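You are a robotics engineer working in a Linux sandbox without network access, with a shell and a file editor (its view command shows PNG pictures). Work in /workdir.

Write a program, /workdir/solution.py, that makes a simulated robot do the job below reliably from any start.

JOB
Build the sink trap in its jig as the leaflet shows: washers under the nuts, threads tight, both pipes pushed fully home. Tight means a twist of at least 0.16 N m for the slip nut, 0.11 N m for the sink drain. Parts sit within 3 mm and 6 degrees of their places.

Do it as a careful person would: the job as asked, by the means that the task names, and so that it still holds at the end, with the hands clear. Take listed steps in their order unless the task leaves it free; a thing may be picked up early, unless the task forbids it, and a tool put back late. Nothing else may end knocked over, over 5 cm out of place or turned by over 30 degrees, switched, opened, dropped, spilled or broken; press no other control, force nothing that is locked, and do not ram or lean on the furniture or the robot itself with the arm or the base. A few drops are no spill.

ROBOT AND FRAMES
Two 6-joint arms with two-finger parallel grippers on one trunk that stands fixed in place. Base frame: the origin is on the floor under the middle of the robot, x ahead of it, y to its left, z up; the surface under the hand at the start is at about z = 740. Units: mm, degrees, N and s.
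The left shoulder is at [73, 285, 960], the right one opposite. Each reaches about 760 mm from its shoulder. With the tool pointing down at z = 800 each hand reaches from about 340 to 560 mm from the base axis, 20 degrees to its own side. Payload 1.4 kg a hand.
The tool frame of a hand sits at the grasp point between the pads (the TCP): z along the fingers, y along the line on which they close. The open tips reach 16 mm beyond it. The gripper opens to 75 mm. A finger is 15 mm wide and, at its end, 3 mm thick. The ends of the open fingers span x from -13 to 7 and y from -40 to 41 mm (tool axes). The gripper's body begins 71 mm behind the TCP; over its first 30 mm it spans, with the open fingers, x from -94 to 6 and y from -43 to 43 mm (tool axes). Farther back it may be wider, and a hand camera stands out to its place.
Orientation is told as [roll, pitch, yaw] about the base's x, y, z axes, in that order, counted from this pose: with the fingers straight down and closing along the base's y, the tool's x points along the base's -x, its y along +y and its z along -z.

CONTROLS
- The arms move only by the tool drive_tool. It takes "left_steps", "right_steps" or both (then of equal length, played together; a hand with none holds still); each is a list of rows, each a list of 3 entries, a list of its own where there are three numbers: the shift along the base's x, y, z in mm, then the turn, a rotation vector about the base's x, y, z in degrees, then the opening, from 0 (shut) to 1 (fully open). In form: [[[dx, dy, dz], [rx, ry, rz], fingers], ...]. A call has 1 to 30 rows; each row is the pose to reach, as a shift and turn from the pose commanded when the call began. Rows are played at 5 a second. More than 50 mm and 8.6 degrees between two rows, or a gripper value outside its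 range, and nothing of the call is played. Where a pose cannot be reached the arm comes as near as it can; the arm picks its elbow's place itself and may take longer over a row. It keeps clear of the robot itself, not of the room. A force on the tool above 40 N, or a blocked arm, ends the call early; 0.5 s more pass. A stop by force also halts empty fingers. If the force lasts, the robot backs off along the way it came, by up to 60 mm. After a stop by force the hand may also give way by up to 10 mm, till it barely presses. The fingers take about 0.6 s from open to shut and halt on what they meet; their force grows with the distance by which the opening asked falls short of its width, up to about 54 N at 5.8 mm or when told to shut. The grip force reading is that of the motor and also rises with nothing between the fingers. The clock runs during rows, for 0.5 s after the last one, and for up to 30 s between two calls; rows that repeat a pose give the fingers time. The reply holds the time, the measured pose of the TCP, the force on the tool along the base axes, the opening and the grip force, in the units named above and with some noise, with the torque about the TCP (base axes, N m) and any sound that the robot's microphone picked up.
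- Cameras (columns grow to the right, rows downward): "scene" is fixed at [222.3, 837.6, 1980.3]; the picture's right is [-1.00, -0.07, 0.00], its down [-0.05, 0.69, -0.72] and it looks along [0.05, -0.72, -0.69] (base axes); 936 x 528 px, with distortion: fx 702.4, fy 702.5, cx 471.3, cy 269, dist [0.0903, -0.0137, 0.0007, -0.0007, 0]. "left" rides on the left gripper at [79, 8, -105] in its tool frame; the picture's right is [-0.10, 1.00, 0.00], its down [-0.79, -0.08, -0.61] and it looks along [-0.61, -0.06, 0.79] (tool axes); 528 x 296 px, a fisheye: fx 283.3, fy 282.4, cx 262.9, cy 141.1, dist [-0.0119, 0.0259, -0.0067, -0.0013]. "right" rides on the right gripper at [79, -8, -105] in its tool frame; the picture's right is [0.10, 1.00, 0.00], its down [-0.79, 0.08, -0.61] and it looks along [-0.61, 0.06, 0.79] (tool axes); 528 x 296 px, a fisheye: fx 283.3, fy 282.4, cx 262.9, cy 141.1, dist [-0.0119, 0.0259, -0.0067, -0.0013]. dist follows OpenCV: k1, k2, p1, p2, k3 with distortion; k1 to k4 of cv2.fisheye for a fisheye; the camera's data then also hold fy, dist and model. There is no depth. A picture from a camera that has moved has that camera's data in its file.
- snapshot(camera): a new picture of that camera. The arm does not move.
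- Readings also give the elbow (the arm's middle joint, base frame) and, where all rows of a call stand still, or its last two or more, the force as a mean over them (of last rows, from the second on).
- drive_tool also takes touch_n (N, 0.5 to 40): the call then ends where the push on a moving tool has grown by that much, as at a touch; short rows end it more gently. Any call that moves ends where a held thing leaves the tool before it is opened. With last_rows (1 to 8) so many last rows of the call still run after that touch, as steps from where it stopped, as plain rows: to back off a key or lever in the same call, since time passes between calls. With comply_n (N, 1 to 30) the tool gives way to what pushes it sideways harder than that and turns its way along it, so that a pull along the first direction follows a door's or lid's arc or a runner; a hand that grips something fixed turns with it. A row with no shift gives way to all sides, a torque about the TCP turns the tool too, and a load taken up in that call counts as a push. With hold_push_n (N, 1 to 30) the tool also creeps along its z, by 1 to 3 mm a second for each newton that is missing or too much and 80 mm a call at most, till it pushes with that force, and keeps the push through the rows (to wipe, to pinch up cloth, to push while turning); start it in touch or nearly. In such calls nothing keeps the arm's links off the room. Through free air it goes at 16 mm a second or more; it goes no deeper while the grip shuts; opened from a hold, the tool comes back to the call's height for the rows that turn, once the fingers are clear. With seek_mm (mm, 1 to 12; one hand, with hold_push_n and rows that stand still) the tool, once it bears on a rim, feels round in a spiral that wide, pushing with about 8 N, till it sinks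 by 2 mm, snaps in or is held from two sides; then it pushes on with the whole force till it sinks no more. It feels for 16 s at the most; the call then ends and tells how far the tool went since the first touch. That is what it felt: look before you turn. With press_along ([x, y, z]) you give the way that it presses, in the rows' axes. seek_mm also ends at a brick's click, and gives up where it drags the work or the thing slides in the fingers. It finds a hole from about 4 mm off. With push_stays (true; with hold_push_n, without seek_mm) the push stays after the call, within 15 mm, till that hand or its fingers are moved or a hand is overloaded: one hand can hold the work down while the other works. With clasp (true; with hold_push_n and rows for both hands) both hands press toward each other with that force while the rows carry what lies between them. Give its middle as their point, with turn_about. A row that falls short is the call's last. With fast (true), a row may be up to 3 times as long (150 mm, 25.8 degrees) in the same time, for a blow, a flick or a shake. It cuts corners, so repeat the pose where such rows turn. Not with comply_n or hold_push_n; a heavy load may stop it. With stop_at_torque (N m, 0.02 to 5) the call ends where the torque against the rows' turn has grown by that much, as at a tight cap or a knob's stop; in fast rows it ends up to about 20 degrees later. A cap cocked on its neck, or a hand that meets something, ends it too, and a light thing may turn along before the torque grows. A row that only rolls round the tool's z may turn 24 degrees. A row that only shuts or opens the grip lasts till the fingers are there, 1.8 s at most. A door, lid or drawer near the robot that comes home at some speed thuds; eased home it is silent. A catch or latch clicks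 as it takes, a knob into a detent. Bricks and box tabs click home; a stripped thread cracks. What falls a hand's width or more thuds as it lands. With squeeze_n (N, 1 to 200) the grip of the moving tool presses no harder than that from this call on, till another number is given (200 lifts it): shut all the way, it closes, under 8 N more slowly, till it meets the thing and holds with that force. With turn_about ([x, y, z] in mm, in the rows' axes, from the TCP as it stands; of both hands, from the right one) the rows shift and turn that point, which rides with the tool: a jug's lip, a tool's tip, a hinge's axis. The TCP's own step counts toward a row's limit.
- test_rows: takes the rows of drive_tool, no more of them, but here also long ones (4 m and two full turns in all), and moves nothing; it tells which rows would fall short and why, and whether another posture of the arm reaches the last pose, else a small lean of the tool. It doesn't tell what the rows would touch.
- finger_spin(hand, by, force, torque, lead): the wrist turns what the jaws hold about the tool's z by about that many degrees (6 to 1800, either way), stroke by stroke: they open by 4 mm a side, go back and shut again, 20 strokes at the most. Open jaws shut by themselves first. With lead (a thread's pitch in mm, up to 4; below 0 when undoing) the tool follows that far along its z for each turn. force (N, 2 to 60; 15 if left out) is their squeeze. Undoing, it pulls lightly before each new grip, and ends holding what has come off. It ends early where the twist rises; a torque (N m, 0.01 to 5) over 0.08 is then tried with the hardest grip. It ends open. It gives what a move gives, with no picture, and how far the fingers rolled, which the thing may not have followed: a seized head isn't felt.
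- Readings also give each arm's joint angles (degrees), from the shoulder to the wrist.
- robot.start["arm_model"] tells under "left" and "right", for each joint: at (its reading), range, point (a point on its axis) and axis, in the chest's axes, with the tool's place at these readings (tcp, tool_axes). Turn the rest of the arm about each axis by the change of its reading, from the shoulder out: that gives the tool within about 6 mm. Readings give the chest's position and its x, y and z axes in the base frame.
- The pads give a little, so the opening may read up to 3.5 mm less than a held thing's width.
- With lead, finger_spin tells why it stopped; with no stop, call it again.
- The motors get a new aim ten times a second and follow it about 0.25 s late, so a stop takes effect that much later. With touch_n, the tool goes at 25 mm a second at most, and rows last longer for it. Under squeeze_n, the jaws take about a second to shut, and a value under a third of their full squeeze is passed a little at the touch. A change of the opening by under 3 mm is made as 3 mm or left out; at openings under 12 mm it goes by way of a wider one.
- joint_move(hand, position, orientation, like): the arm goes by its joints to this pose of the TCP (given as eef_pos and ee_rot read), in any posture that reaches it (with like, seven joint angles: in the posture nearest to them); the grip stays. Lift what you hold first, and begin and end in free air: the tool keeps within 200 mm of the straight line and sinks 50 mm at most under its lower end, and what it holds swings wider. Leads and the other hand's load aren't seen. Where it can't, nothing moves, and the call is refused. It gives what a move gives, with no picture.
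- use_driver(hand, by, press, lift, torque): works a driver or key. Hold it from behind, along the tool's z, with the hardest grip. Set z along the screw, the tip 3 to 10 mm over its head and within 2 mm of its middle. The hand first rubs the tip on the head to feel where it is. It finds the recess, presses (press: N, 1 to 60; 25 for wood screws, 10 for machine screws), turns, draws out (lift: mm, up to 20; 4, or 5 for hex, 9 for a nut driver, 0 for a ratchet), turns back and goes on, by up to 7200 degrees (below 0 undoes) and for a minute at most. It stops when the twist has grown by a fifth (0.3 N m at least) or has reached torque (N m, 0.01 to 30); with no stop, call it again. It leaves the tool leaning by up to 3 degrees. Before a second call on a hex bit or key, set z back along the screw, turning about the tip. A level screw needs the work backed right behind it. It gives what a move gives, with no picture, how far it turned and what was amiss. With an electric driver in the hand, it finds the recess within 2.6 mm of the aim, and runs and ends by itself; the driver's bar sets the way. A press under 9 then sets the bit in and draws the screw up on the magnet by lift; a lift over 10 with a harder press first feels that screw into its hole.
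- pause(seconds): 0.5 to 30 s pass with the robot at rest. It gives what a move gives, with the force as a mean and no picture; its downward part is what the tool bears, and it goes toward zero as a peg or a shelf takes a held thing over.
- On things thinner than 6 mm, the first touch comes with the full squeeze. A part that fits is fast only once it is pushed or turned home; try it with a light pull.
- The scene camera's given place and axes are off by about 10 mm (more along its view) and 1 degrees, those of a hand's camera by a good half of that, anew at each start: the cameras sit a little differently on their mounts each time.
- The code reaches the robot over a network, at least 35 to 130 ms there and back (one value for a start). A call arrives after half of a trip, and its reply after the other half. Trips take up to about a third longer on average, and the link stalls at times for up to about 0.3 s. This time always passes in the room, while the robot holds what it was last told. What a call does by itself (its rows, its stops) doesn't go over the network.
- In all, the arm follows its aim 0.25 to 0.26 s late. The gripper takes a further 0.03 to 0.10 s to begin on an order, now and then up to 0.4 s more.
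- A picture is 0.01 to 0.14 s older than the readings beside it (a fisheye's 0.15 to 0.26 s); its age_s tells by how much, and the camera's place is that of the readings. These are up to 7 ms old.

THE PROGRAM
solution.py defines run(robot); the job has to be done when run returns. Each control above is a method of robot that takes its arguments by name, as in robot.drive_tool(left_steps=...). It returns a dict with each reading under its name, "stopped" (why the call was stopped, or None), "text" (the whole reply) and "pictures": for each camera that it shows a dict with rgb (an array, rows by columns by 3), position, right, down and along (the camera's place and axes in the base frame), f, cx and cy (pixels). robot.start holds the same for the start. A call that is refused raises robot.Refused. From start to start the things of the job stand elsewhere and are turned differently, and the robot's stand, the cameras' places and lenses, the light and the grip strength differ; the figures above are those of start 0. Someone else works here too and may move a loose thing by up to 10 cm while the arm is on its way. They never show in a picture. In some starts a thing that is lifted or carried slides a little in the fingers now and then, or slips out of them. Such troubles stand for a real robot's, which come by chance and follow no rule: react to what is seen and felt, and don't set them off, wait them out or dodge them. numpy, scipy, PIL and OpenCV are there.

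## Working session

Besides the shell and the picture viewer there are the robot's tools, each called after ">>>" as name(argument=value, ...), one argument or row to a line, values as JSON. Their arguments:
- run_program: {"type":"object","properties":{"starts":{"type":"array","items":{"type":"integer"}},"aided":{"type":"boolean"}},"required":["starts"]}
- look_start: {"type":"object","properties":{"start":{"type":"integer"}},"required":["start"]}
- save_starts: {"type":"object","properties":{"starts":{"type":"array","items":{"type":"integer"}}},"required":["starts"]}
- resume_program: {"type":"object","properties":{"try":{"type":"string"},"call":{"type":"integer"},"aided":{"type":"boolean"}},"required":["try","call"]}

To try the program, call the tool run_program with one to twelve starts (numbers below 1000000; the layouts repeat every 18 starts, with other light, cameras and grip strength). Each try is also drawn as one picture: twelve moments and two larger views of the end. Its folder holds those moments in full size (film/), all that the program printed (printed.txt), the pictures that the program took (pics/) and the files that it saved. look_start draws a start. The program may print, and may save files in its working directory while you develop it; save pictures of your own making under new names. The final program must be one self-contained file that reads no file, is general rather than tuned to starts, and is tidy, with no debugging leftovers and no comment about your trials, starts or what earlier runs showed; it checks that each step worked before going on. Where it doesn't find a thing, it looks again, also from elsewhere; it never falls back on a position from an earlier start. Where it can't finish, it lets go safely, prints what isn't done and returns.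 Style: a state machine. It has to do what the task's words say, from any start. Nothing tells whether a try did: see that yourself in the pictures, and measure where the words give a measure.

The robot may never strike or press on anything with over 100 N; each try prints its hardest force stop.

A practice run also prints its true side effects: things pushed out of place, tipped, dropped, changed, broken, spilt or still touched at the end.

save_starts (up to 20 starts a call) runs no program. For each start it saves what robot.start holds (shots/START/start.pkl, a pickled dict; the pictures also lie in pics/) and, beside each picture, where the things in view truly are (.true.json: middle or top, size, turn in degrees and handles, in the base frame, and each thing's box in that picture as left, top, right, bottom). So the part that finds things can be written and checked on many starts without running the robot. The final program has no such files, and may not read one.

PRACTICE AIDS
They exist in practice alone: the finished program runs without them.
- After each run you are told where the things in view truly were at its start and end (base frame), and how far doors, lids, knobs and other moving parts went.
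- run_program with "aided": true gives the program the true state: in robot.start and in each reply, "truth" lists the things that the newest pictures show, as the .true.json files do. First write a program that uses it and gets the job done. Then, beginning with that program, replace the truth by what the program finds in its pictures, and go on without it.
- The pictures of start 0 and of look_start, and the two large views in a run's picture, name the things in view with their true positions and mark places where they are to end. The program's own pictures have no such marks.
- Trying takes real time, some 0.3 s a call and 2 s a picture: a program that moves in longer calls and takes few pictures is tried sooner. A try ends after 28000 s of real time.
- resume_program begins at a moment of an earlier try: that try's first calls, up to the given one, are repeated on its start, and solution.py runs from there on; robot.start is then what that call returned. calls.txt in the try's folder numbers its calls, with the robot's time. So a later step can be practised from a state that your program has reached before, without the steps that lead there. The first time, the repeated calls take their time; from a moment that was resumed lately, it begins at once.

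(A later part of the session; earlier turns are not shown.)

```bash
cd /workdir; cat src/m_bench.py
```

```text
# ---------------------------------------------------------------- the bench: what stands where, and getting about

BALL_POINTS = np.vstack([np.eye(3), -np.eye(3)])
PARKED = HOME + [-30.0, 0, 0, 0, 0, 0]
CLUTTER = Thing('whatever may lie on the table', Shape([Box((-2000, -2000, 0), (2000, 2000, 65))], (0, 0, 0), 3000), pose=shift(0, 0, TABLE_Z))


class Bench:
    def __init__(self, robot):
        self.arms = []
        self.arms += [Arm(robot, 'left', self.arms), Arm(robot, 'right', self.arms)]
        self.chance = np.random.default_rng(0)
        self.jig = Thing('jig', JIG, BROWN, is_round=False)
        self.leaflet = Thing('leaflet', LEAFLET)
        self.board = Thing('peg board', BOARD, WOOD, is_round=False)
        self.pegs = Thing('pegs', PEGS)
        self.parts = make_parts(self.jig)
        self.bare_spots = np.zeros((0, 3))
        self.sightings, self.pictures, self.shunned = [], [], []

    def things(self, *without):
        """All that stands on the table at a known place."""
        without += tuple(arm.held for arm in self.arms)
        return [thing for thing in [self.jig, self.leaflet, self.board, self.pegs] + self.parts
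                if thing.pose is not None and thing not in without]

    def part(self, shape):
        return next(part for part in self.parts if part.shape is shape)

    def holder(self, part):
        return next((arm for arm in self.arms if arm.held is part), None)

    def loose_parts(self):
        return [part for part in self.parts if part in self.things() and not part.fitted]

    def due(self):
        """The first part of the leaflet that is not done."""
        return next((part for part in self.parts if not part.done), None)

    def is_on_site(self, part):
        """Whether a loose part lies where the trap is to stand, or right beside that."""
        site = apply(self.jig.pose, plane_grid(np.arange(-78, 79, 6.0), np.arange(-32, 53, 6.0), 25).reshape(-1, 3))
        return part.distance(site).min() < 30

    def neighbours(self, part):
        """The other loose parts near a part or near the jig, the nearest first."""
        apart = {other: min(norm(other.middle - part.middle) - part.shape.radius, norm(other.middle - self.jig.middle) - 80)
                 for other in self.loose_parts() if other is not part}
        return sorted((other for other in apart if apart[other] < other.shape.radius + 70), key=apart.get)

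    def obstacles(self, arm, *without, as_parked=False):
        """What an arm has to keep clear of; as_parked takes the other arm to be out of the way if its hand is empty."""
        other = arm.other
        if as_parked and other.held is None:
            return self.things(*without) + [TRUNK] + self.parked_arm(other)
        return self.things(*without) + [TRUNK] + ball_things(arm_balls(other, other.joints(), tool_balls(other)))

    @functools.lru_cache(maxsize=None)
    def parked_arm(self, arm):
        return ball_things(arm_balls(arm, PARKED, hand_balls(arm.side, FULL_OPENING)))

    @functools.lru_cache(maxsize=None)
    def meeting_places(self, arm, count=30000):
        """Poses of the tool, between the two arms, in which it could hold out a part, with their costs."""
        tools = shift(self.chance.uniform([260, -170, 880], [520, 170, 1130], (count, 3)))
        tools[:, :3, :3] = Rotation.from_quat(self.chance.normal(size=(count, 4))).as_matrix()
        costs = posture_cost(arm.links.joints(tools), 10)
        usable = np.flatnonzero(costs < 28)[:2500]
        return tools[usable], costs[usable]

    def free_spots(self, part, aside, count=8):
        """Places on the bare table, spread out and near the robot, where a part could be put down."""
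        spots, others = self.bare_spots, self.things(part)
        room = np.min([other.distance(spots + 8 * UP) - (70 if other is self.jig else 35) for other in others + [TRUNK]], 0)
        ranges = np.array([np.linalg.norm((spots - arm.links.base)[:, :2], axis=1) for arm in self.arms])
        costs = np.where(room > part.shape.radius, np.abs(ranges - 420).min(0) + (0.2 if aside else 1) * ranges.max(0), np.inf)
        chosen = []
        while len(chosen) < count and np.isfinite(costs).any():
            chosen.append(spots[np.argmin(costs)])
            costs[np.linalg.norm(spots - chosen[-1], axis=1) < 75] = np.inf
        return chosen

    def room(self, arm, q, as_parked=False):
        return gaps(arm_balls(arm, q, tool_balls(arm)), self.obstacles(arm, as_parked=as_parked) + [CLUTTER])

    def distaste(self, arm, Q):
        """A cost for postures like those in which this arm has just had trouble."""
        return sum(50 * np.exp(-np.linalg.norm(Q - q, axis=-1) / 20) for hand, q in self.shunned if hand is arm)

    # -- moving

    def go(self, arm, q):
        """Take an arm through free air to true joint angles."""
        arm.drift = np.zeros(6)
        for clutter, room, slope in (([CLUTTER], 30, 0.2), ([CLUTTER], ROOMY, 0.12), ([], ROOMY, 0.1), ([], 18, 0.04), ([], 15, 0.0)):
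            path = find_path(arm, arm.joints(), q, tool_balls(arm), self.obstacles(arm) + clutter, room, slope, self.chance)
            if path is not None:
                break
        else:
            raise Trouble('there is no free way for the %s arm' % arm.name)
        note('path', arm, path, room, slope)
        for via in path:
            self.get_in_step(arm)
            before = arm.q
            if arm.follow(arm.eased(arm.q, arm.readings_for(via)), rest=int(via is path[-1])):
                raise Trouble('the %s arm was stopped on its way' % arm.name)
        arm.learn_lag(np.abs(arm.q - before) > 3)
        self.get_in_step(arm)

    def get_in_step(self, arm):
        if not arm.in_step and gaps(arm_balls(arm, arm.joints(), tool_balls(arm)), self.obstacles(arm)) > 12:
            arm.jump(arm.q)

    def park(self, arm):
        if arm.held is None and travel(arm.joints(), PARKED) > 60:
            self.go(arm, PARKED)

    # -- looking

    def look(self, arm):
        picture = arm.look()
        self.label(picture)
        return picture

    def screens(self, arm, *without):
        """What may hide things from an arm's camera."""
        other, camera = arm.other, (arm.tool() @ arm.seat)[:3, 3]
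        hand = moved_balls(other.tool(), hand_balls(other.side, other.opening)) + [0, 0, 0, 3.0]
        things = self.things(self.leaflet, self.pegs, *without) + [ball_thing(hand)]
        return [thing for thing in things if norm(thing.middle - camera) < thing.shape.radius + 260]

    def label(self, picture):
        """Class a picture's pixels by colour, leaving out the white of the leaflet, the jig's labels and the robot."""
        picture.hues = colours(picture)
        picture.kind = picture.hues.copy()
        into, other = inv(picture.pose), picture.arm.other
        for thing, faces in ((self.jig, JIG_LABELS), (self.leaflet, [LEAFLET_FACE])):
            for face in faces if thing.pose is not None else ():
                picture.paint(picture.kind, apply(into @ thing.pose, face), UNKNOWN)
        balls = moved_balls(into, arm_balls(other, other.true_joints(picture.other_q), hand_balls(other.side, FULL_OPENING)))
        for ball in balls[balls[:, 2] > 2 * balls[:, 3]]:
            radius = 1.15 * picture.focal[0] * ball[3] / norm(ball[:3])
            cv2.circle(picture.kind, np.round(picture.project(ball[:3])).astype(int), int(radius) + 2, UNKNOWN, -1)

    def recalibrate(self):
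        self.jig.pose = calibrate(self.arms, self.sightings, self.jig.pose)
        for picture in self.pictures:
            picture.place()

    def best_view(self, arm, Q, costs, target):
        """The cheapest of the viewpoints that has room and a free line of sight, with its cost."""
        for batch in np.array_split(np.argsort(costs), len(costs) // 40 + 1):
            for i in batch[self.room(arm, Q[batch], True) > ROOMY + 8] if len(batch) else ():
                eye = (arm.links.tool(Q[i]) @ arm.seat)[:3, 3]
                sight = np.linspace(target + 35 * unit(eye - target), eye, 40)
                if all(thing.distance(sight).min() > 9 for thing in self.things() if norm(thing.middle - target) > 30):
                    return costs[i], arm, Q[i]
        return np.inf, arm, None

    def aim_at(self, target, seen=(), near=170.0, square_to=(0, 0, 0)):
        """Bring a camera close to a point, away from the camera places `seen`. Returns its arm, or None."""
        options = []
        for arm in self.arms:
            Q, ranges = viewpoints(arm, target, near, near + 280, 8, self.chance)
            sides = unit((arm.links.tool(Q) @ arm.seat)[:, :3, 3] - target)
            costs = ranges + 0.1 * travel(arm.q, Q) + 150 * np.maximum(0.6 - sides[:, 2], 0) + 300 * np.abs(sides @ square_to)
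            for eye in seen:
                costs += 500 * np.maximum(0.55 - np.linalg.norm(sides - unit(eye - target), axis=1), 0)
            options.append(self.best_view(arm, Q, costs, target) if arm.held is None else (np.inf, arm, None))
        _, arm, q = min(options, key=lambda option: option[0])
        if q is None:
            return None
        self.park(arm.other)
        self.go(arm, q)
        return arm

    def look_at(self, target, times, known=(), near=170.0):
        """Take close pictures of a point, from other sides than the known ones, till there are so many."""
        taken = []
        for _ in range(times - len(known)):
            arm = self.aim_at(target, [picture.pose[:3, 3] for picture in [*known, *taken]], near)
            if arm:
                taken.append(self.look(arm))
        return taken

    def sweep(self, look, offset=0.0):
        """Swing each arm over the table, high up. Returns the pictures taken on the way."""
        pictures = []
        for arm in self.arms:
            self.park(arm.other)
            for k, azimuth in enumerate(np.arange(-40 if arm.side < 0 else -100, 61, 20) + offset):
                q = np.array([azimuth, -16, 112, 62, 90, 0.0] if k % 2 else [azimuth, 0, 103, 84, 90, 0.0])
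                if self.room(arm, q) > ROOMY + 5:
                    self.go(arm, q)
                    pictures.append(look(arm))
        return pictures

    # -- the jig and the arms' calibration

    def find_jig(self):
        for arm in self.arms:
            if seat_camera(arm, [p for p in self.pictures if p.arm is arm]) < 0.7:
                raise Trouble('the %s camera does not show its own fingers' % arm.name)
        for picture in self.pictures:
            picture.place()
        found = [(*search_jig(picture), picture) for picture in self.pictures]
        support, sighting, picture = max(found, key=lambda one: one[0])
        if support < 0.62:
            raise Trouble('the jig was not found')
        self.jig.pose = picture.pose @ sighting.T
        self.sightings = [sighting for support, sighting, picture in found
                          if support > 0.62 and norm((picture.pose @ sighting.T - self.jig.pose)[:3, 3]) < 90]
        self.recalibrate()
        for picture in self.pictures:
            self.label(picture)
        self.leaflet.pose = find_leaflet(self.calibrated_pictures(), self.jig.pose)

    def calibrated_pictures(self):
        return [p for p in self.pictures if any(sighting.arm is p.arm for sighting in self.sightings)]

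    def study_jig(self, arm, count=7):
        """Look at the jig in postures that differ as much as they can, to learn how the arm stands."""
        self.park(arm.other)
        target = self.jig.middle
        Q, ranges = viewpoints(arm, target, 230, 640, 14, self.chance, 8000)
        for _ in range(count if len(Q) else 0):
            used = [sighting.q for sighting in self.sightings if sighting.arm is arm] + [arm.q]
            q = self.best_view(arm, Q, 0.25 * ranges - cdist(Q * [1.5, 1.5, 1.5, 1, 1, 1], np.multiply(used, [1.5, 1.5, 1.5, 1, 1, 1])).min(1), target)[2]
            if q is None:
                break
            self.go(arm, q)
            picture = self.look(arm)
            self.pictures.append(picture)
            T = inv(picture.pose) @ self.jig.pose
            outline = Outline(picture, JIG, T, spacing=5)
            guesses = [(U, ((8, 6, 4), (3, 2))) for U in slid(outline, T, 40 if len(used) < 4 else 15, 2)] if outline.count > 30 else []
            support, sighting = sight_jig(picture, guesses)
            if support < 0.62:
                support, sighting = search_jig(picture)
            if support > 0.62:
                self.sightings.append(sighting)
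                self.jig.pose = calibrate(self.arms, self.sightings, self.jig.pose)

    # -- the parts

    def find_board(self, pictures):
        """Find the peg board, whose pegs face the same way as the jig's labels."""
        self.identify([self.board], pictures)
        if self.board.pose is not None:
            self.pegs.pose = self.board.pose @ rot_z(0 if self.board.pose[:3, 0] @ self.jig.pose[:3, 0] > 0 else 180)

    def note_bare_table(self, pictures):
        view = TopView(pictures, TABLE, self.jig.pose, 0, 150)
        bare = cv2.erode((view.map > 0).astype(np.uint8), np.ones((31, 31), np.uint8), borderValue=0) > 0
        self.bare_spots = view.points[::7, ::7][bare[::7, ::7]]

    def level_for(self, thing, point):
        """The height over the table at which a thing would rest at this point: on a peg, the board or the jig's plate."""
        bases = [(self.pegs, 22.0)] * (thing.colour in (BLUE, RED)) + [(self.board, 14.0), (self.jig, 10.1)]
        for base, height in bases:
            if base in self.things(thing) and base.distance(np.array([[point[0], point[1], TABLE_Z + height - 3]]))[0] < 0:
                return height
        return 0.0

    def top_view(self, pictures, colour):
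        view = TopView(pictures, colour, self.jig.pose, 20 if colour in (BLUE, RED) else 15, 330)
        for thing in self.things(self.jig, self.board, self.pegs):
            view.erase(thing, 8)
        return view

    def judge(self, thing, guess, pictures, reach=20.0, least=0.25, thorough=True):
        """Fit a loose thing from a guess. Its score suffers if it would hover, or sink into something."""
        others = self.things(self.leaflet, thing)
        score, pose = locate(thing, guess, pictures, [other for other in others if other is not self.pegs], reach, least,
                             self.chance if thorough else None)
        skin = apply(pose, thing.shape.surface(3.0))
        gap = gaps(np.hstack([skin, 0 * skin[:, :1]]), others)
        return score - 0.015 * max(abs(gap) - 5, 0), pose

    def grounded(self, thing, pose):
        """A fitted pose set right in tilt and height, as far as the thing evidently lies flat on something."""
        middle, up = apply(pose, thing.shape.middle), pose[2, :3]
        for peg in apply(self.pegs.pose, PEG_TOPS) if thing.colour in (BLUE, RED) and self.pegs.pose is not None else ():
            if norm((peg - middle)[:2]) < 16:
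                return shift(peg)
        for tilt in thing.tilts:
            normal = rot_x(tilt)[2, :3]
            if thing.is_round:
                normal = apply(rot_z(heading(up) - heading(normal)), normal)
            if angle_between(up, normal) < 6:
                pose = about(middle, swing(pose[:3, :3] @ normal, UP)) @ pose
                break
        skin = apply(pose, thing.shape.surface(1.5))
        lowest = skin[skin[:, 2] < skin[:, 2].min() + 0.7].mean(0)
        drop = skin[:, 2].min() - TABLE_Z - self.level_for(thing, lowest)
        return shift(0, 0, -drop * (abs(drop) < 10)) @ pose

    def polish(self, thing, score, pose, pictures):
        """Try to better a weak fit by starting again from poses near it."""
        for k in range(30):
            if score > 0.75:
                break
            jolt = nudge(self.chance.normal(size=6) * [4, 4, 3, 12, 12, 15] * self.chance.uniform(0.3, 1.3) * (k > 0))
            guess = about(apply(pose, thing.shape.middle), jolt) @ pose
            score, pose = max((score, pose), self.judge(thing, guess, pictures, 12.0, thorough=k % 8 == 0), key=lambda fitted: fitted[0])
        return score, pose

    def identify(self, wanted, pictures):
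        """Set the poses of those wanted things that the pictures show."""
        views, found = {colour: self.top_view(pictures, colour) for colour in {thing.colour for thing in wanted}}, []
        for kind in {thing.shape: thing for thing in wanted}.values():
            for tilt in kind.tilts:
                for guess in views[kind.colour].places_for(kind, tilt, 2 if kind.shape.radius > 60 else 3 + len(wanted)):
                    guess = shift(0, 0, self.level_for(kind, apply(guess, kind.shape.middle))) @ guess
                    score, pose = self.judge(kind, guess, pictures, thorough=False)
                    found.append((score - 0.04 * (tilt != kind.tilts[0]), pose, kind.shape))

        def is_vacant(pose, shape):
            return all(np.mean(part.distance(apply(pose, shape.surface(8.0))) < 6) < 0.25 for part in self.parts if part in self.things())

        tried = []
        for score, pose, shape in sorted(found, key=lambda one: -one[0]):
            thing = next((thing for thing in wanted if thing.shape is shape and thing.pose is None), None)
            if thing and score > 0.25 and tried.count(shape) < 4 and is_vacant(pose, shape):
                tried.append(shape)
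                if shape.radius < 60:
                    score, pose = self.polish(thing, score, pose, pictures)
                if score > (0.52 if shape.radius < 60 else 0.45):
                    thing.pose = self.grounded(thing, pose)

    def look_closer(self, pictures, times):
        """Take close pictures of whatever the pictures show that is not accounted for. Returns them."""
        view, taken = self.top_view(pictures, NEUTRAL), []
        disc = stencil(plane_grid(*[np.arange(-17, 18)] * 2, 0).reshape(-1, 3)[:, :2] * 0.9, view.CELL, 12)
        spots = [T[:3, 3] + 18 * UP for score, T in view.best_places(lambda yaw: disc, [0], 12, 42) if score > 0.22]
        for spot in sorted(spots, key=lambda spot: -spot[1]):
            near = [p for p in taken if norm(p.pose[:3, 3] - spot) < 260 and p.shows(p.pixels(spot + 25 * BALL_POINTS)).all()]
            taken += self.look_at(spot, times, near)
        return self.without_trap(taken)

    def without_trap(self, pictures):
        """Blank out the white and chrome of what has been built so far."""
        skins = [apply(part.pose, part.shape.surface(8.0)) for part in self.parts if part.fitted]
        for picture in pictures if skins else ():
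            covered, points = np.zeros_like(picture.kind), apply(inv(picture.pose), np.vstack(skins))
            for point in points[points[:, 2] > 30]:
                cv2.circle(covered, np.round(picture.project(point)).astype(int), int(9 * picture.focal[0] / norm(point)) + 2, 1, -1)
            picture.kind[(covered > 0) & (picture.kind == NEUTRAL)] = UNKNOWN
        return pictures

    def forget_moved(self, pictures):
        """Forget the places of loose things that the pictures show to have gone."""
        for thing in self.things(self.jig, self.leaflet, self.pegs, *[part for part in self.parts if part.fitted]):
            view = TopView(pictures, thing.colour, self.jig.pose, thing.middle[2] - TABLE_Z, 330)
            near = np.linalg.norm(view.points - thing.middle, axis=-1) < thing.shape.radius
            under = view.map[near][thing.distance(view.points[near]) < (0 if thing is self.board else 4)]
            note('log', 'still there', thing.name, np.mean(under > -0.3))
            if thing is self.board and np.mean(under > -0.3) < 0.7:
                self.board.pose = self.pegs.pose = None
            elif thing is not self.board and np.mean(under > -0.3) < 0.15:
                thing.lose(thing.middle)

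    def take_stock(self, pictures):
        """Find all the things whose places are not known, beginning with these pictures."""
        self.forget_moved(self.without_trap(pictures))
        if self.board.pose is None:
            self.find_board(pictures)
        self.identify([part for part in self.missing() if part.shape.radius > 60 or part.colour in (BLUE, RED)], pictures)
        pictures = pictures + self.look_closer(pictures, 2)
        self.identify(self.missing(), pictures)
        self.note_bare_table(pictures)

    def missing(self):
        return [part for part in self.parts if part.pose is None]
```

```bash
cd /workdir; cat src/j_space.py src/k_parts.py src/i_find.py
```

```text
# ---------------------------------------------------------------- keeping clear of things

FAR, ROOMY = 40.0, 22.0
LEVERS = np.radians([650.0, 600.0, 450.0, 260.0, 200.0, 110.0])  # mm that the hand moves for a degree of each joint
LINK_BALLS = {1: [(0, 0, 80, 42), (0, 0, 140, 40), (0, 0, 200, 40), (0, 0, 264, 46)],
              2: [(-45, 0, 55, 40), (-60, 0, 105, 36), (-60, 0, 150, 36), (-60, 0, 195, 36), (-60, 0, 245, 46)],
              3: [(0, 0, 37, 40), (0, 0, 74, 46)]}
TRUNK = Thing('trunk', Shape([Box((-90, -440, 805), (168, 440, 905)), Box((-110, -65, 890), (20, 65, 1600))], (0, 0, 900), 700, 5.0),
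              pose=IDENTITY)


def moved_balls(T, balls):
    balls = np.asarray(balls, float)
    P = apply(T, balls[:, :3])
    return np.concatenate([P, np.broadcast_to(balls[:, 3:], P.shape[:-1] + (1,))], -1)


def load_balls(thing, hold):
    """Balls that cover a thing held at pose `hold` in the tool's frame."""
    P = thing.shape.surface(14.0 if thing.shape.radius > 40 else 10.0)
    return moved_balls(hold, np.hstack([P, np.ones((len(P), 1))]))


def tool_balls(arm, opening=None):
    """Balls, in the tool's frame, that cover the hand and what it holds now."""
    balls = hand_balls(arm.side, arm.opening if opening is None else opening)
    return balls if arm.held is None else np.vstack([balls, load_balls(arm.held, arm.hold)])


def arm_balls(arm, q, on_tool):
    """The balls of the links, then those on the tool, in the base frame, for true joint angles q."""
    F = arm.links.frames(q)
    return np.concatenate([moved_balls(F[k], balls) for k, balls in LINK_BALLS.items()] + [moved_balls(F[-1], on_tool)], -2)


def ball_thing(balls):
    middle = balls[:, :3].mean(0)
    radius = np.max(np.linalg.norm(balls[:, :3] - middle, axis=1) + balls[:, 3])
    return Thing('arm', Shape([Balls(balls)], middle, radius, 2.0), pose=IDENTITY)


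def ball_things(balls):
    """An arm's balls as two obstacles: its links and its hand."""
    return [ball_thing(group) for group in np.split(balls, [sum(map(len, LINK_BALLS.values()))])]


def gaps_to_each(balls, things):
    """The least distance, up to FAR, from each set of balls to the table and to each of the things."""
    P, r = balls[..., :3], balls[..., 3]
    each = [np.min(P[..., 2] - TABLE_Z - r, -1)]
    for thing in things:
        gap, near = np.full(r.shape, FAR), np.linalg.norm(P - thing.middle, axis=-1) - r < thing.shape.radius + FAR
        if near.any():
            gap[near] = thing.distance(P[near]) - r[near]
        each.append(gap.min(-1))
    return np.minimum(each, FAR)


def gaps(balls, things):
    return gaps_to_each(balls, things).min(0)


def ball_gap(some, others):
    some, others = some.reshape(-1, 4), others.reshape(-1, 4)
    return (cdist(some[:, :3], others[:, :3]) - some[:, 3:] - others[:, 3]).min()


def travel(a, b):
    """A measure, in mm, of the way between two sets of joint angles."""
    return np.linalg.norm((np.asarray(b) - a) * LEVERS, axis=-1)


def cheapest_route(start, moves, is_goal, effort=4000):
    """Best-first search that tests a move only once it looks best. Returns the moves' details, or None.

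    moves(state) yields (cost, estimate of the rest, next state, test); test() gives None or (further cost, detail).
    """
    order = itertools.count()
    heap, reached = [(0.0, next(order), 0.0, start, None, [])], set()
    while heap and effort > 0:
        estimate, _, cost, state, test, route = heapq.heappop(heap)
        if state in reached:
            continue
        if test is not None:
            effort -= 1
            result = test()
            if result is not None:
                heapq.heappush(heap, (estimate + result[0], next(order), cost + result[0], state, None, route + [result[1]]))
        elif is_goal(state):
            return route
        else:
            reached.add(state)
            for step, rest, following, test in moves(state):
                heapq.heappush(heap, (cost + step + rest, next(order), cost + step, following, test, route))
    return None


def find_path(arm, start, goal, on_tool, things, room, slope, chance):
    """Joint angles to pass through from start to goal, keeping `room` from all things.

    From those that are nearer than that at one of the ends, the way has to draw off at least at this slope.
    """
    ends = np.array([start, goal])
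    tight = gaps_to_each(arm_balls(arm, ends, on_tool), things) - 1.5
    tools = arm.links.tool(ends)
    backed = [shift(0, 0, up) @ tools @ shift(0, 0, -back) for up, back in ((30, 0), (60, 0), (0, 50), (40, 40), (110, 0), (80, 60), (170, 50))]
    homes = [[q[0], *HOME[1:]] for q in ends] + [[q[0], -25, 90, *q[3:]] for q in ends]
    centres = np.vstack([ends, homes])
    scattered = centres[chance.integers(len(centres), size=60)] + chance.normal(size=(60, 6)) * [15, 15, 15, 20, 20, 30]
    vias = np.vstack([arm.links.joints(np.vstack(backed)), homes, scattered])
    vias = vias[joint_margin(vias) > 3]
    nodes = np.vstack([ends, vias[gaps(arm_balls(arm, vias, on_tool), things) > room]])

    def test(i, j):
        Q = np.linspace(nodes[i], nodes[j], int(travel(nodes[i], nodes[j]) / 12) + 2)
        needed = np.minimum(room, np.min(tight[..., None] + slope * travel(ends[:, None], Q), 1))
        return (0.0, nodes[j]) if np.all(gaps_to_each(arm_balls(arm, Q, on_tool), things) > needed) else None

    def moves(i):
        for j, (step, rest) in enumerate(zip(travel(nodes[i], nodes), travel(nodes[1], nodes))):
            yield step + 40, rest, j, functools.partial(test, i, j)

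    return cheapest_route(0, moves, lambda i: i == 1, 300)


def outward(azimuth, tilt, roll=0.0):
    """Orientation of a tool that leans from straight down toward an azimuth."""
    return rot_z(azimuth) @ rot_y(-np.asarray(tilt, float)) @ TOOL_DOWN @ rot_z(roll)


def viewpoints(arm, target, near, far, dip, chance, count=2500):
    """True joint angles at which the camera sees a target `dip` degrees beyond the fingertips, and their ranges."""
    R = outward(heading(target - arm.links.base) + chance.uniform(-55, 55, count), chance.uniform(-25, 45, count),
                chance.uniform(-45, 45, count))
    ranges = chance.uniform(near, far, count)
    seen = apply(arm.seat @ rot_x(dip), ranges[:, None] * UP)
    Q = arm.links.joints(shift(target) @ R @ shift(-seen))
    usable = joint_margin(Q) > 4
    return Q[usable], ranges[usable]


# ---------------------------------------------------------------- the parts, how they can be held and where they go

CORNER, TIP, HEEL, PAD = (4.0, 0, 12.5), (1.5, 0, 10.5), (-2.5, 0, 11.0), (-1.0, 0, 6.0)  # points of the finger pads, in the tool's frame
FINGERTIP = (1.5, 0, 15.0)
SINK_MOUTH, WALL_MOUTH = np.array([-40.0, 0, 130.0]), np.array([40.0, 0, 110.0])  # in the bend's frame
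SOCKET_DEPTH = 28.0
FLANGE_PLAY = 1.6  # by which the flange's hole is wider in radius than the pipe
ROLL = 4.5  # degrees by which the bend can roll in the jig, either way
CRADLED, DROPPED_IN, SCREWED_ON, PUSHED_IN, SLID_ON = range(5)


class Part(Thing):
    """A part of the trap. It is gripped across its round stretches: (frame with z along the axis, width, pad point, cost)."""

    def __init__(self, name, shape, colour, weight, tilts, stretches, is_round=True, squeeze=200.0, passable=True):
        self.weight, self.squeeze, self.passable = weight, squeeze, passable
        self.fitted = self.fast = self.done = False
        self.last_seen, self.seal, self.twists = None, None, []
        super().__init__(name, shape, colour, tilts, is_round)
        self.leeway = 1.6 if passable else 0.8
        self.spins = rot_z(np.arange(0.0, 360.0, 10.0 if is_round else 360.0))
        leans = np.arange(-180.0, 180.0, 7.5 if is_round else 15.0)
        turns = outward(*[a.ravel() for a in np.meshgrid([0.0] if is_round else np.arange(0.0, 360.0, 15.0), leans)])
        grips = np.vstack([frame @ turns @ shift(-np.array(pad)) for frame, width, pad, cost in stretches])
        widths, costs = np.repeat([(width, cost) for frame, width, pad, cost in stretches], len(turns), 0).T
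        free = np.zeros(len(grips), bool)
        for width, side in itertools.product(set(widths), (-1, 1)):
            balls = moved_balls(grips[widths == width], hand_balls(side, width + 4))
            free[widths == width] = ((shape.distance(balls[..., :3]) - balls[..., 3]).min(1) > 0.8) & (free[widths == width] | (side < 0))
        self.grips, self.widths, self.grip_costs = grips[free], widths[free], costs[free]

    def goes(self, how, base, place, way=(0, 0, -1), entry=10.0, mouth=(0, 0, 0), sight=12.0, turned=IDENTITY,
             play=(0.2, 0.2, 0.8, 0.4, 0.4, 0.5), pivot=0.0):
        """It belongs at `place` in the frame of `base`, and goes in for `entry` mm along `way`, in its own frame.

        mouth is its point that is steered, and the camera has to see `sight` mm beyond that. The hand that fits it must
        also be able to hold it `turned`.
        Once fitted it may still shift, and turn about a pivot at this height, by about `play`.
        """
        self.base, self.place, self.way, self.entry, self.run = base, place, np.array(way, float), entry, entry + 14.0
        self.how, self.mouth, self.turned, self.play, self.pivot = how, np.array(mouth, float), turned, np.array(play), pivot * UP
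        self.in_sight = self.mouth + sight * self.way
        return self

    @property
    def pose(self):
        """A fitted part goes along with its base."""
        return self.base.pose @ self.local if self.fitted else self.local

    @pose.setter
    def pose(self, T):
        self.local = inv(self.base.pose) @ T if self.fitted else T

    def mark(self, fitted, pose):
        self.fitted = fitted
        self.pose = pose

    def lose(self, point):
        self.mark(False, None)
        self.done = False
        self.last_seen = np.array([point[0], point[1], TABLE_Z + 20])

    def make_fast(self):
        """It has been pushed or screwed home, so all but its spin is known."""
        self.local, self.fast, self.play = spun(self.place, self.local), True, self.play * [0.3, 0.3, 0.3, 0.3, 0.3, 1]

    def deviation(self):
        """The nudge, about its pivot, by which it differs from its place."""
        return as_nudge(shift(-self.pivot) @ inv(likeness(self, self.place, self.local)) @ self.local @ shift(self.pivot))

    def rein_in(self):
        """What sits in the jig or is fast cannot stray far, so draw its supposed pose back toward its place."""
        if self.fast or (self.done and self.how == CRADLED):
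            limits = np.array([0.4, 0.4, 0.6, 0.7, 0.7, 180] if self.fast else [0.8, 0.8, 0.8, 2.0, ROLL + 0.7, 1.0])
            self.local = likeness(self, self.place, self.local) @ about(self.pivot, nudge(np.clip(self.deviation(), -limits, limits)))

    def misfit(self):
        """How far it is from its place: along its way in, across that, and in degrees."""
        miss, turns = np.split(self.deviation(), 2)
        return miss @ self.way, norm(np.cross(miss, self.way)), norm(turns)

    def could_be_there(self):
        """Whether a part that has been put into the trap can have come to rest as it is supposed to."""
        along, across, angle = self.misfit()
        if self.how in (CRADLED, SLID_ON):
            return across < 3.5 or self.how == CRADLED
        return along < 3.5 and (across < 8 and angle < 35 if self.how == DROPPED_IN else across < 3.5 and angle < 12)

    def goal(self):
        """Its pose in the finished trap."""
        return (self.base.goal() if isinstance(self.base, Part) and not self.base.fitted else self.base.pose) @ self.place


def likeness(part, pose, like):
    """A part's pose; a round part's is spun to be like another."""
    return spun(pose, like) if part.is_round else pose


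def make_parts(jig):
    """The parts in the leaflet's order."""
    def at(z, x=0.0):
        return shift(x, 0, z)

    bend = Part('trap bend', BEND, WHITE, 0.8, (87, -87), is_round=False,
                stretches=[(at(117, -40), 43, PAD, 0), (at(97, 40), 43, PAD, 0), (at(80, -40), 35, PAD, 0), (at(66, 40), 35, PAD, 5)])
    bend.goes(CRADLED, jig, at(11.7), entry=60, mouth=(0, 0, 75), sight=60, play=(0.5, 0.5, 0.3, 1.0, 1.8, 0.6), pivot=57.5)
    washers = [Part('slip washer', WASHER, BLUE, 0.0, (0,), [(at(7.5), 38, CORNER, 0)], squeeze=5.0, passable=False)
               .goes(DROPPED_IN, bend, shift(mouth - 3 * UP), entry=3) for mouth in (SINK_MOUTH, WALL_MOUTH)]
    nuts = [Part('slip nut', NUT, WHITE, 0.1, (0, 180, 90), [(at(11), 51, TIP, 0)])
            .goes(SCREWED_ON, bend, shift(mouth - 11 * UP), entry=17, turned=rot_z(-50)) for mouth in (SINK_MOUTH, WALL_MOUTH)]
    tailpiece = Part('tailpiece', TAILPIECE, CHROME, 0.6, (90, 79, 0), [(at(z), 32, PAD, 0) for z in (12, 30, 55, 72)] + [(at(35), 32, TIP, 40)])
    tailpiece.goes(PUSHED_IN, bend, shift(SINK_MOUTH - SOCKET_DEPTH * UP), entry=SOCKET_DEPTH + 9, turned=at(40) @ rot_y(-10),
                   play=(0.2, 0.2, 0.5, 0.7, 0.7, 0.5), pivot=20)
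    arm = Part('wall arm', WALL_ARM, WHITE, 0.5, (-90, 90), is_round=False,
               stretches=[(at(47), 32, TIP, 0)] + [(at(75, x) @ rot_y(90), 32, PAD, 0.1 * x) for x in (45, 85, 125)])
    arm.goes(PUSHED_IN, bend, shift(WALL_MOUTH - SOCKET_DEPTH * UP), entry=SOCKET_DEPTH + 9, turned=at(40) @ rot_y(10),
             play=(0.2, 0.2, 0.5, 0.7, 0.7, 1.5), pivot=20)
    flange = Part('wall flange', FLANGE, CHROME, 0.3, (0, 180), [(at(6.3), 58, CORNER, 10), (at(3.5), 58, PAD, 0)])
    flange.goes(SLID_ON, arm, at(75, 128) @ rot_y(-90), way=(0, 0, 1), entry=43, mouth=(0, 0, 16), play=(0.4, 0.4, 1.2, 1.5, 1.5, 0.5))
    by_wall = [(shift(0, side * r, z), 2 * (16 - r), pad, 6 * (pad is TIP)) for side in (-1, 1) for r, z, pad in ((11.8, 11.3, TIP), (12.5, 9.3, CORNER))]
    gasket = Part('gasket', GASKET, RED, 0.0, (0, 180), by_wall, squeeze=5.0, passable=False)
    gasket.goes(DROPPED_IN, tailpiece, at(85 - 7.3), entry=7.3)
    drain = Part('sink drain', DRAIN, CHROME, 0.6, (0, 180, 76), [(at(38), 58, PAD, 0), (at(38), 58, HEEL, 40), (at(14), 40, PAD, 20)])
    drain.goes(SCREWED_ON, tailpiece, at(74), entry=13.5, turned=rot_z(-50))
    strainer = Part('strainer', STRAINER, CHROME, 0.2, (0, 35, 69), [(at(27), 12.6, TIP, 0)], passable=False)
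    strainer.goes(DROPPED_IN, drain, at(39 - 12), entry=12)
    nuts[0].seal, nuts[1].seal, drain.seal = *washers, gasket
    return [bend, *washers, *nuts, tailpiece, arm, flange, gasket, drain, strainer]


# ---------------------------------------------------------------- finding things

class Thing:
    """Something on the table. tilts are the turns about its x in which it can come to rest, the usual one first."""

    def __init__(self, name, shape, colour=CHROME, tilts=(0,), is_round=True, pose=None):
        self.name, self.shape, self.colour, self.tilts, self.is_round, self.pose = name, shape, colour, tilts, is_round, pose

    @property
    def middle(self):
        return apply(self.pose, self.shape.middle)

    def resting(self, tilt):
        """Its pose when it rests with this tilt, its middle over the origin."""
        T = rot_x(tilt) @ shift(-self.shape.middle)
        return shift(0, 0, -apply(T, self.shape.surface(1.5))[:, 2].min()) @ T

    def distance(self, P):
        return self.shape.distance(apply(inv(self.pose), P))


def evidence(picture, colour):
    """For each pixel, how much it speaks for (up to 1) or against (down to -1) a thing of this colour."""
    votes = np.array([-1, -1, -1, -1, -1, -1, 0], np.float32)
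    votes[NEUTRAL] = 0 if colour == BLUE else -1
    votes[NEUTRAL if colour in (WHITE, CHROME) else colour] = 1
    if colour == WHITE:  # white bleeds into its darker surroundings
        return cv2.erode(votes[picture.kind], np.ones((3, 3), np.uint8))
    return votes[picture.kind]


def stencil(xy, cell, half, sure=slice(None)):
    """Weights on a square grid that add up to 1 over the sure points and to -1 over a band round all of them."""
    def covered(points):
        mask = np.zeros((2 * half + 1, 2 * half + 1), np.uint8)
        i = np.clip(np.round(points / cell).astype(int) + half, 0, 2 * half)
        mask[i[:, 1], i[:, 0]] = 1
        return cv2.morphologyEx(mask, cv2.MORPH_CLOSE, np.ones((3, 3), np.uint8))

    whole, band = covered(xy), cv2.getStructuringElement(cv2.MORPH_ELLIPSE, (7, 7))
    outside, inside = cv2.dilate(whole, band) - whole, covered(xy[sure]) * (1 - 0.6 * cv2.erode(whole, band))
    return (inside / inside.sum() - outside / outside.sum()).astype(np.float32)


def seen_from_above(P):
    """Which of a surface's points are uppermost."""
    cells = np.round((P[:, :2] - P[:, :2].min(0)) / 2.5).astype(int)
    top = np.full(cells.max(0) + 1, -np.inf)
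    np.maximum.at(top, tuple(cells.T), P[:, 2])
    return P[:, 2] > top[tuple(cells.T)] - 2


def shine(picture, shape, T):
    """How much lighter than the table the lighter parts of a thing are; this tells white plastic from chrome."""
    P = shape.surface(3.0)
    uv = picture.project(apply(T, P[~shape.hides(P, inv(T)[:3, 3])]))
    uv, green = uv[picture.shows(uv)], picture.rgb[..., 1] + np.float32(4)
    if len(uv) < 10 or not np.any(picture.kind == TABLE):
        return 0.55
    return float(np.log(np.percentile(sample(green, uv[None]), 80) / np.median(green[picture.kind == TABLE])))


class TopView:
    """Where the pictures show a colour, seen from above on one level."""
    CELL = 3.0

    def __init__(self, pictures, colour, jig, height, depth):
        self.turn = rot_z(heading(jig[:3, 0]))
        self.points = apply(jig, plane_grid(np.arange(-580, 581, self.CELL), np.arange(-330, depth, self.CELL), height))
        votes, weights = 0.0, 1e-3
        for picture in pictures:
            uv, ray = picture.pixels(self.points), self.points - picture.pose[:3, 3]
            trust = np.array([1, 1, 1, 0.1, 1, 1, 0], np.float32)[picture.kind]
            weight = sample(trust, uv) * (1e5 * ray[..., 2] / np.linalg.norm(ray, axis=-1) ** 3) ** 2
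            votes, weights = votes + weight * sample(evidence(picture, colour), uv), weights + weight
        self.map = (votes / weights).astype(np.float32)

    def erase(self, thing, margin):
        near = np.linalg.norm(self.points - thing.middle, axis=-1) < thing.shape.radius + margin
        self.map[near] = np.where(thing.distance(self.points[near]) < margin, -1, self.map[near])

    def best_places(self, weights_at, yaws, count, apart):
        """The best (score, pose) pairs for a pattern whose weights are given for each yaw."""
        scores = np.array([cv2.filter2D(self.map, -1, weights_at(yaw), borderType=cv2.BORDER_REPLICATE) for yaw in yaws])
        best, places = scores.max(0), []
        for _ in range(count):
            i = np.unravel_index(np.argmax(best), best.shape)
            places.append((best[i] / 2, shift(*self.points[i][:2], TABLE_Z) @ self.turn @ rot_z(yaws[np.argmax(scores[:, i[0], i[1]])])))
            best[np.linalg.norm(self.points - self.points[i], axis=-1) < apart] = -2
        return places

    def places_for(self, thing, tilt, count):
        rest = thing.resting(tilt)
        P, half = apply(rest, thing.shape.surface(1.5)), int(thing.shape.radius / self.CELL) + 4
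        lopsided = not thing.is_round or tilt % 180
        yaws = np.arange(0, 360, 6 if thing.shape.radius > 40 else 30) if lopsided else [0]
        places = self.best_places(lambda yaw: stencil(apply(rot_z(yaw), P)[:, :2], self.CELL, half), yaws, count, 30)
        return [T @ rest for score, T in places if score > 0.12]


def find_leaflet(pictures, jig):
    """The pose of the leaflet's lower edge."""
    view = TopView(pictures, NEUTRAL, jig, 0, 380)
    grid = view.CELL * plane_grid(np.arange(-85, 86), np.arange(-55, 56), 0)

    def weights_at(yaw):
        x, y, _ = np.moveaxis(apply(rot_z(-yaw), grid), -1, 0)
        inside = (np.abs(x) < 220) & (y > 0) & (y < 40)
        outside = (np.abs(x) < 240) & (np.abs(y) < 30) & ~inside
        return (inside / inside.sum() - outside / outside.sum()).astype(np.float32)

    score, pose = view.best_places(weights_at, np.arange(-30, 31, 2), 1, 0)[0]
    return pose if score > 0.5 else None


def in_camera(picture, things):
    return [(thing.shape, inv(picture.pose) @ thing.pose) for thing in things]


def silhouette_match(picture, thing, T, others, reach):
    """Slide a thing's silhouette, at pose T in the camera's frame, by up to `reach` mm onto its colour.

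    Returns the match (up to 1), the share of the silhouette that could be judged, and the pose.
    """
    cell = np.clip(thing.shape.radius / 35, 1.0, 2.5)
    middle = apply(T, thing.shape.middle)
    facing, depth = swing(UP, middle), norm(middle)
    half, play = int(1.15 * thing.shape.radius / cell) + 4, int(reach / cell)
    P = apply(inv(facing) @ T, thing.shape.surface(1.5))
    mirrors_no_table = seen_from_above(apply(picture.pose @ facing, P)) if thing.colour == CHROME else slice(None)
    weights = stencil(P[:, :2] / P[:, 2:] * depth, cell, half, mirrors_no_table)
    line = cell * np.arange(-half - play, half + play + 1)
    grid = apply(facing, plane_grid(line, line, depth))
    patch = sample(evidence(picture, thing.colour), picture.project(grid))
    known = sample((picture.kind != UNKNOWN).astype(np.float32), picture.project(grid))
    for shape, U in others:
        hidden = shape.hides(apply(inv(U), grid[::3, ::3].reshape(-1, 3) * (1 - 25 / depth)), inv(U)[:3, 3])
        known[np.kron(hidden.reshape(grid[::3, ::3].shape[:2]), np.ones((3, 3), bool))[:len(line), :len(line)]] = 0
    scores = cv2.matchTemplate(patch * known, weights, cv2.TM_CCORR)
    judged = cv2.matchTemplate(known, np.abs(weights), cv2.TM_CCORR)
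    away = np.linalg.norm(plane_grid(*[np.arange(-play, play + 1)] * 2, 0), axis=-1) / max(play, 1)
    i, j = np.unravel_index(np.argmax(scores / (judged + 0.5) - 0.1 * away ** 2), scores.shape)
    return scores[i, j] / (judged[i, j] + 0.05), judged[i, j] / 2, swing(middle, grid[half + i, half + j]) @ T


def locate(thing, guess, pictures, others, reach=20.0, least=0.0, chance=None):
    """Fit a thing, starting from a guess of its pose, in the pictures that show it best. Returns a score and its pose.

    With a source of chance, a poor fit is followed by wider searches.
    """
    shape, middle = thing.shape, apply(guess, thing.shape.middle)
    others = [other for other in others if norm(other.middle - middle) < other.shape.radius + shape.radius + 90]
    skin = apply(guess, shape.surface(8.0))
    worth = {p: np.mean(p.shows(p.pixels(skin))) ** 2 * 300 / max(norm(p.pose[:3, 3] - middle), 150) for p in pictures}
    views = []
    for p in sorted(pictures, key=worth.get, reverse=True)[:5]:
        if worth[p] > 0.1 * max(worth.values()) > 0:
            match, judged, T = silhouette_match(p, thing, inv(p.pose) @ guess, in_camera(p, others), reach)
            views.append((judged * worth[p] + 1e-6, match, p, p.pose @ T))
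    views = sorted(views, key=lambda view: -view[0])[:3]
    if not views:
        return 0.0, guess
    weights, matches, pictures, poses = zip(*[view for view in views if view[0] > 0.2 * views[0][0]])
    match = np.average(matches, weights=weights)
    if match < least:
        return 0.0, guess

    rays = [unit(apply(T, shape.middle) - p.pose[:3, 3]) for p, T in zip(pictures, poses)]
    across = [np.eye(3) - np.outer(ray, ray) for ray in rays]
    prior = np.diag([0.01, 0.01, 0.15])
    centre = np.linalg.solve(prior + sum(across), prior @ middle + sum(A @ p.pose[:3, 3] for A, p in zip(across, pictures)))
    start = shift(centre - middle) @ guess
    slips = [turn_vector(swing(centre - p.pose[:3, 3], ray))@p.pose[:3, :3] for p, ray in zip(pictures, rays)]

    def pose_of(x):
        return about(centre, nudge(x)) @ start

    def poses_of(x):
        return [turn(slip) @ inv(p.pose) @ pose_of(x) for p, slip in zip(pictures, x[6:].reshape(-1, 3))]

    def outlines_at(x):
        return [Outline(p, shape, T, in_camera(p, others)) for p, T in zip(pictures, poses_of(x))]

    def attempt(x, first_stages):
        for stages in (first_stages, (3, 2)):
            outlines = outlines_at(x)
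            x, _ = fit(poses_of, outlines, spread, stages, x)
        return np.average([outline.support(T) for outline, T in zip(outlines, poses_of(x))], weights=weights), x

    first, spread = np.append(np.zeros(6), slips), np.array([10, 10, 4, 3, 3, 8] + [0.5, 0.5, 0.2] * len(pictures))
    support, x = attempt(first, (6, 4))
    for share in (0.4, 0.7, 0.5) if chance else ():
        if support < 0.85:
            found = sought(poses_of, outlines_at(first)[:1], np.diag((share * spread) ** 2), first, chance)
            support, x = max((support, x), attempt(found, (3,)), key=lambda one: one[0])
    match = np.average([silhouette_match(p, thing, T, in_camera(p, others), 2)[0] for p, T in zip(pictures, poses_of(x))], weights=weights)
    light = np.average([shine(p, shape, T) for p, T in zip(pictures, poses_of(x))], weights=weights)
    doubt = {WHITE: 0.6 - light, CHROME: light - 0.5}.get(thing.colour, 0.0)
    return (match + support) / 2 - 0.5 * max(doubt, 0.0), pose_of(x)


def thread_vote(picture, T, others):
    """Above zero if the tailpiece, at pose T in the camera's frame, shows its thread at its upper end.

    The thread breaks the streaks of light that run along the smooth tube.
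    """
    eye = inv(T)[:3, 3]
    around = np.radians(heading(eye)) + np.arcsin(np.linspace(-0.75, 0.75, 21))[:, None]
    light = np.log(picture.rgb.astype(np.float32).mean(2) + 25)
    breaks = []
    for heights in (85 - np.arange(6, 22, 0.5), np.arange(6, 22, 0.5)):
        P = apply(T, np.stack(np.broadcast_arrays(16 * np.cos(around), 16 * np.sin(around), heights), -1))
        uv = picture.project(P)
        seen = picture.shows(uv)
        for shape, U in others:
            seen &= ~shape.hides(apply(inv(U), P.reshape(-1, 3)), inv(U)[:3, 3]).reshape(seen.shape)
        strips = sample(light, uv)[seen.all(1)]
        if len(strips) < 10:
            return 0.0
        steps = np.sqrt(np.abs(strips[:, 4:] - strips[:, :-4]) + 0.004).mean(0) ** 2
        breaks.append(steps[4:15].max() / (steps[19:].mean() + 0.02))
    return float(np.log(breaks[0] / breaks[1]))
```

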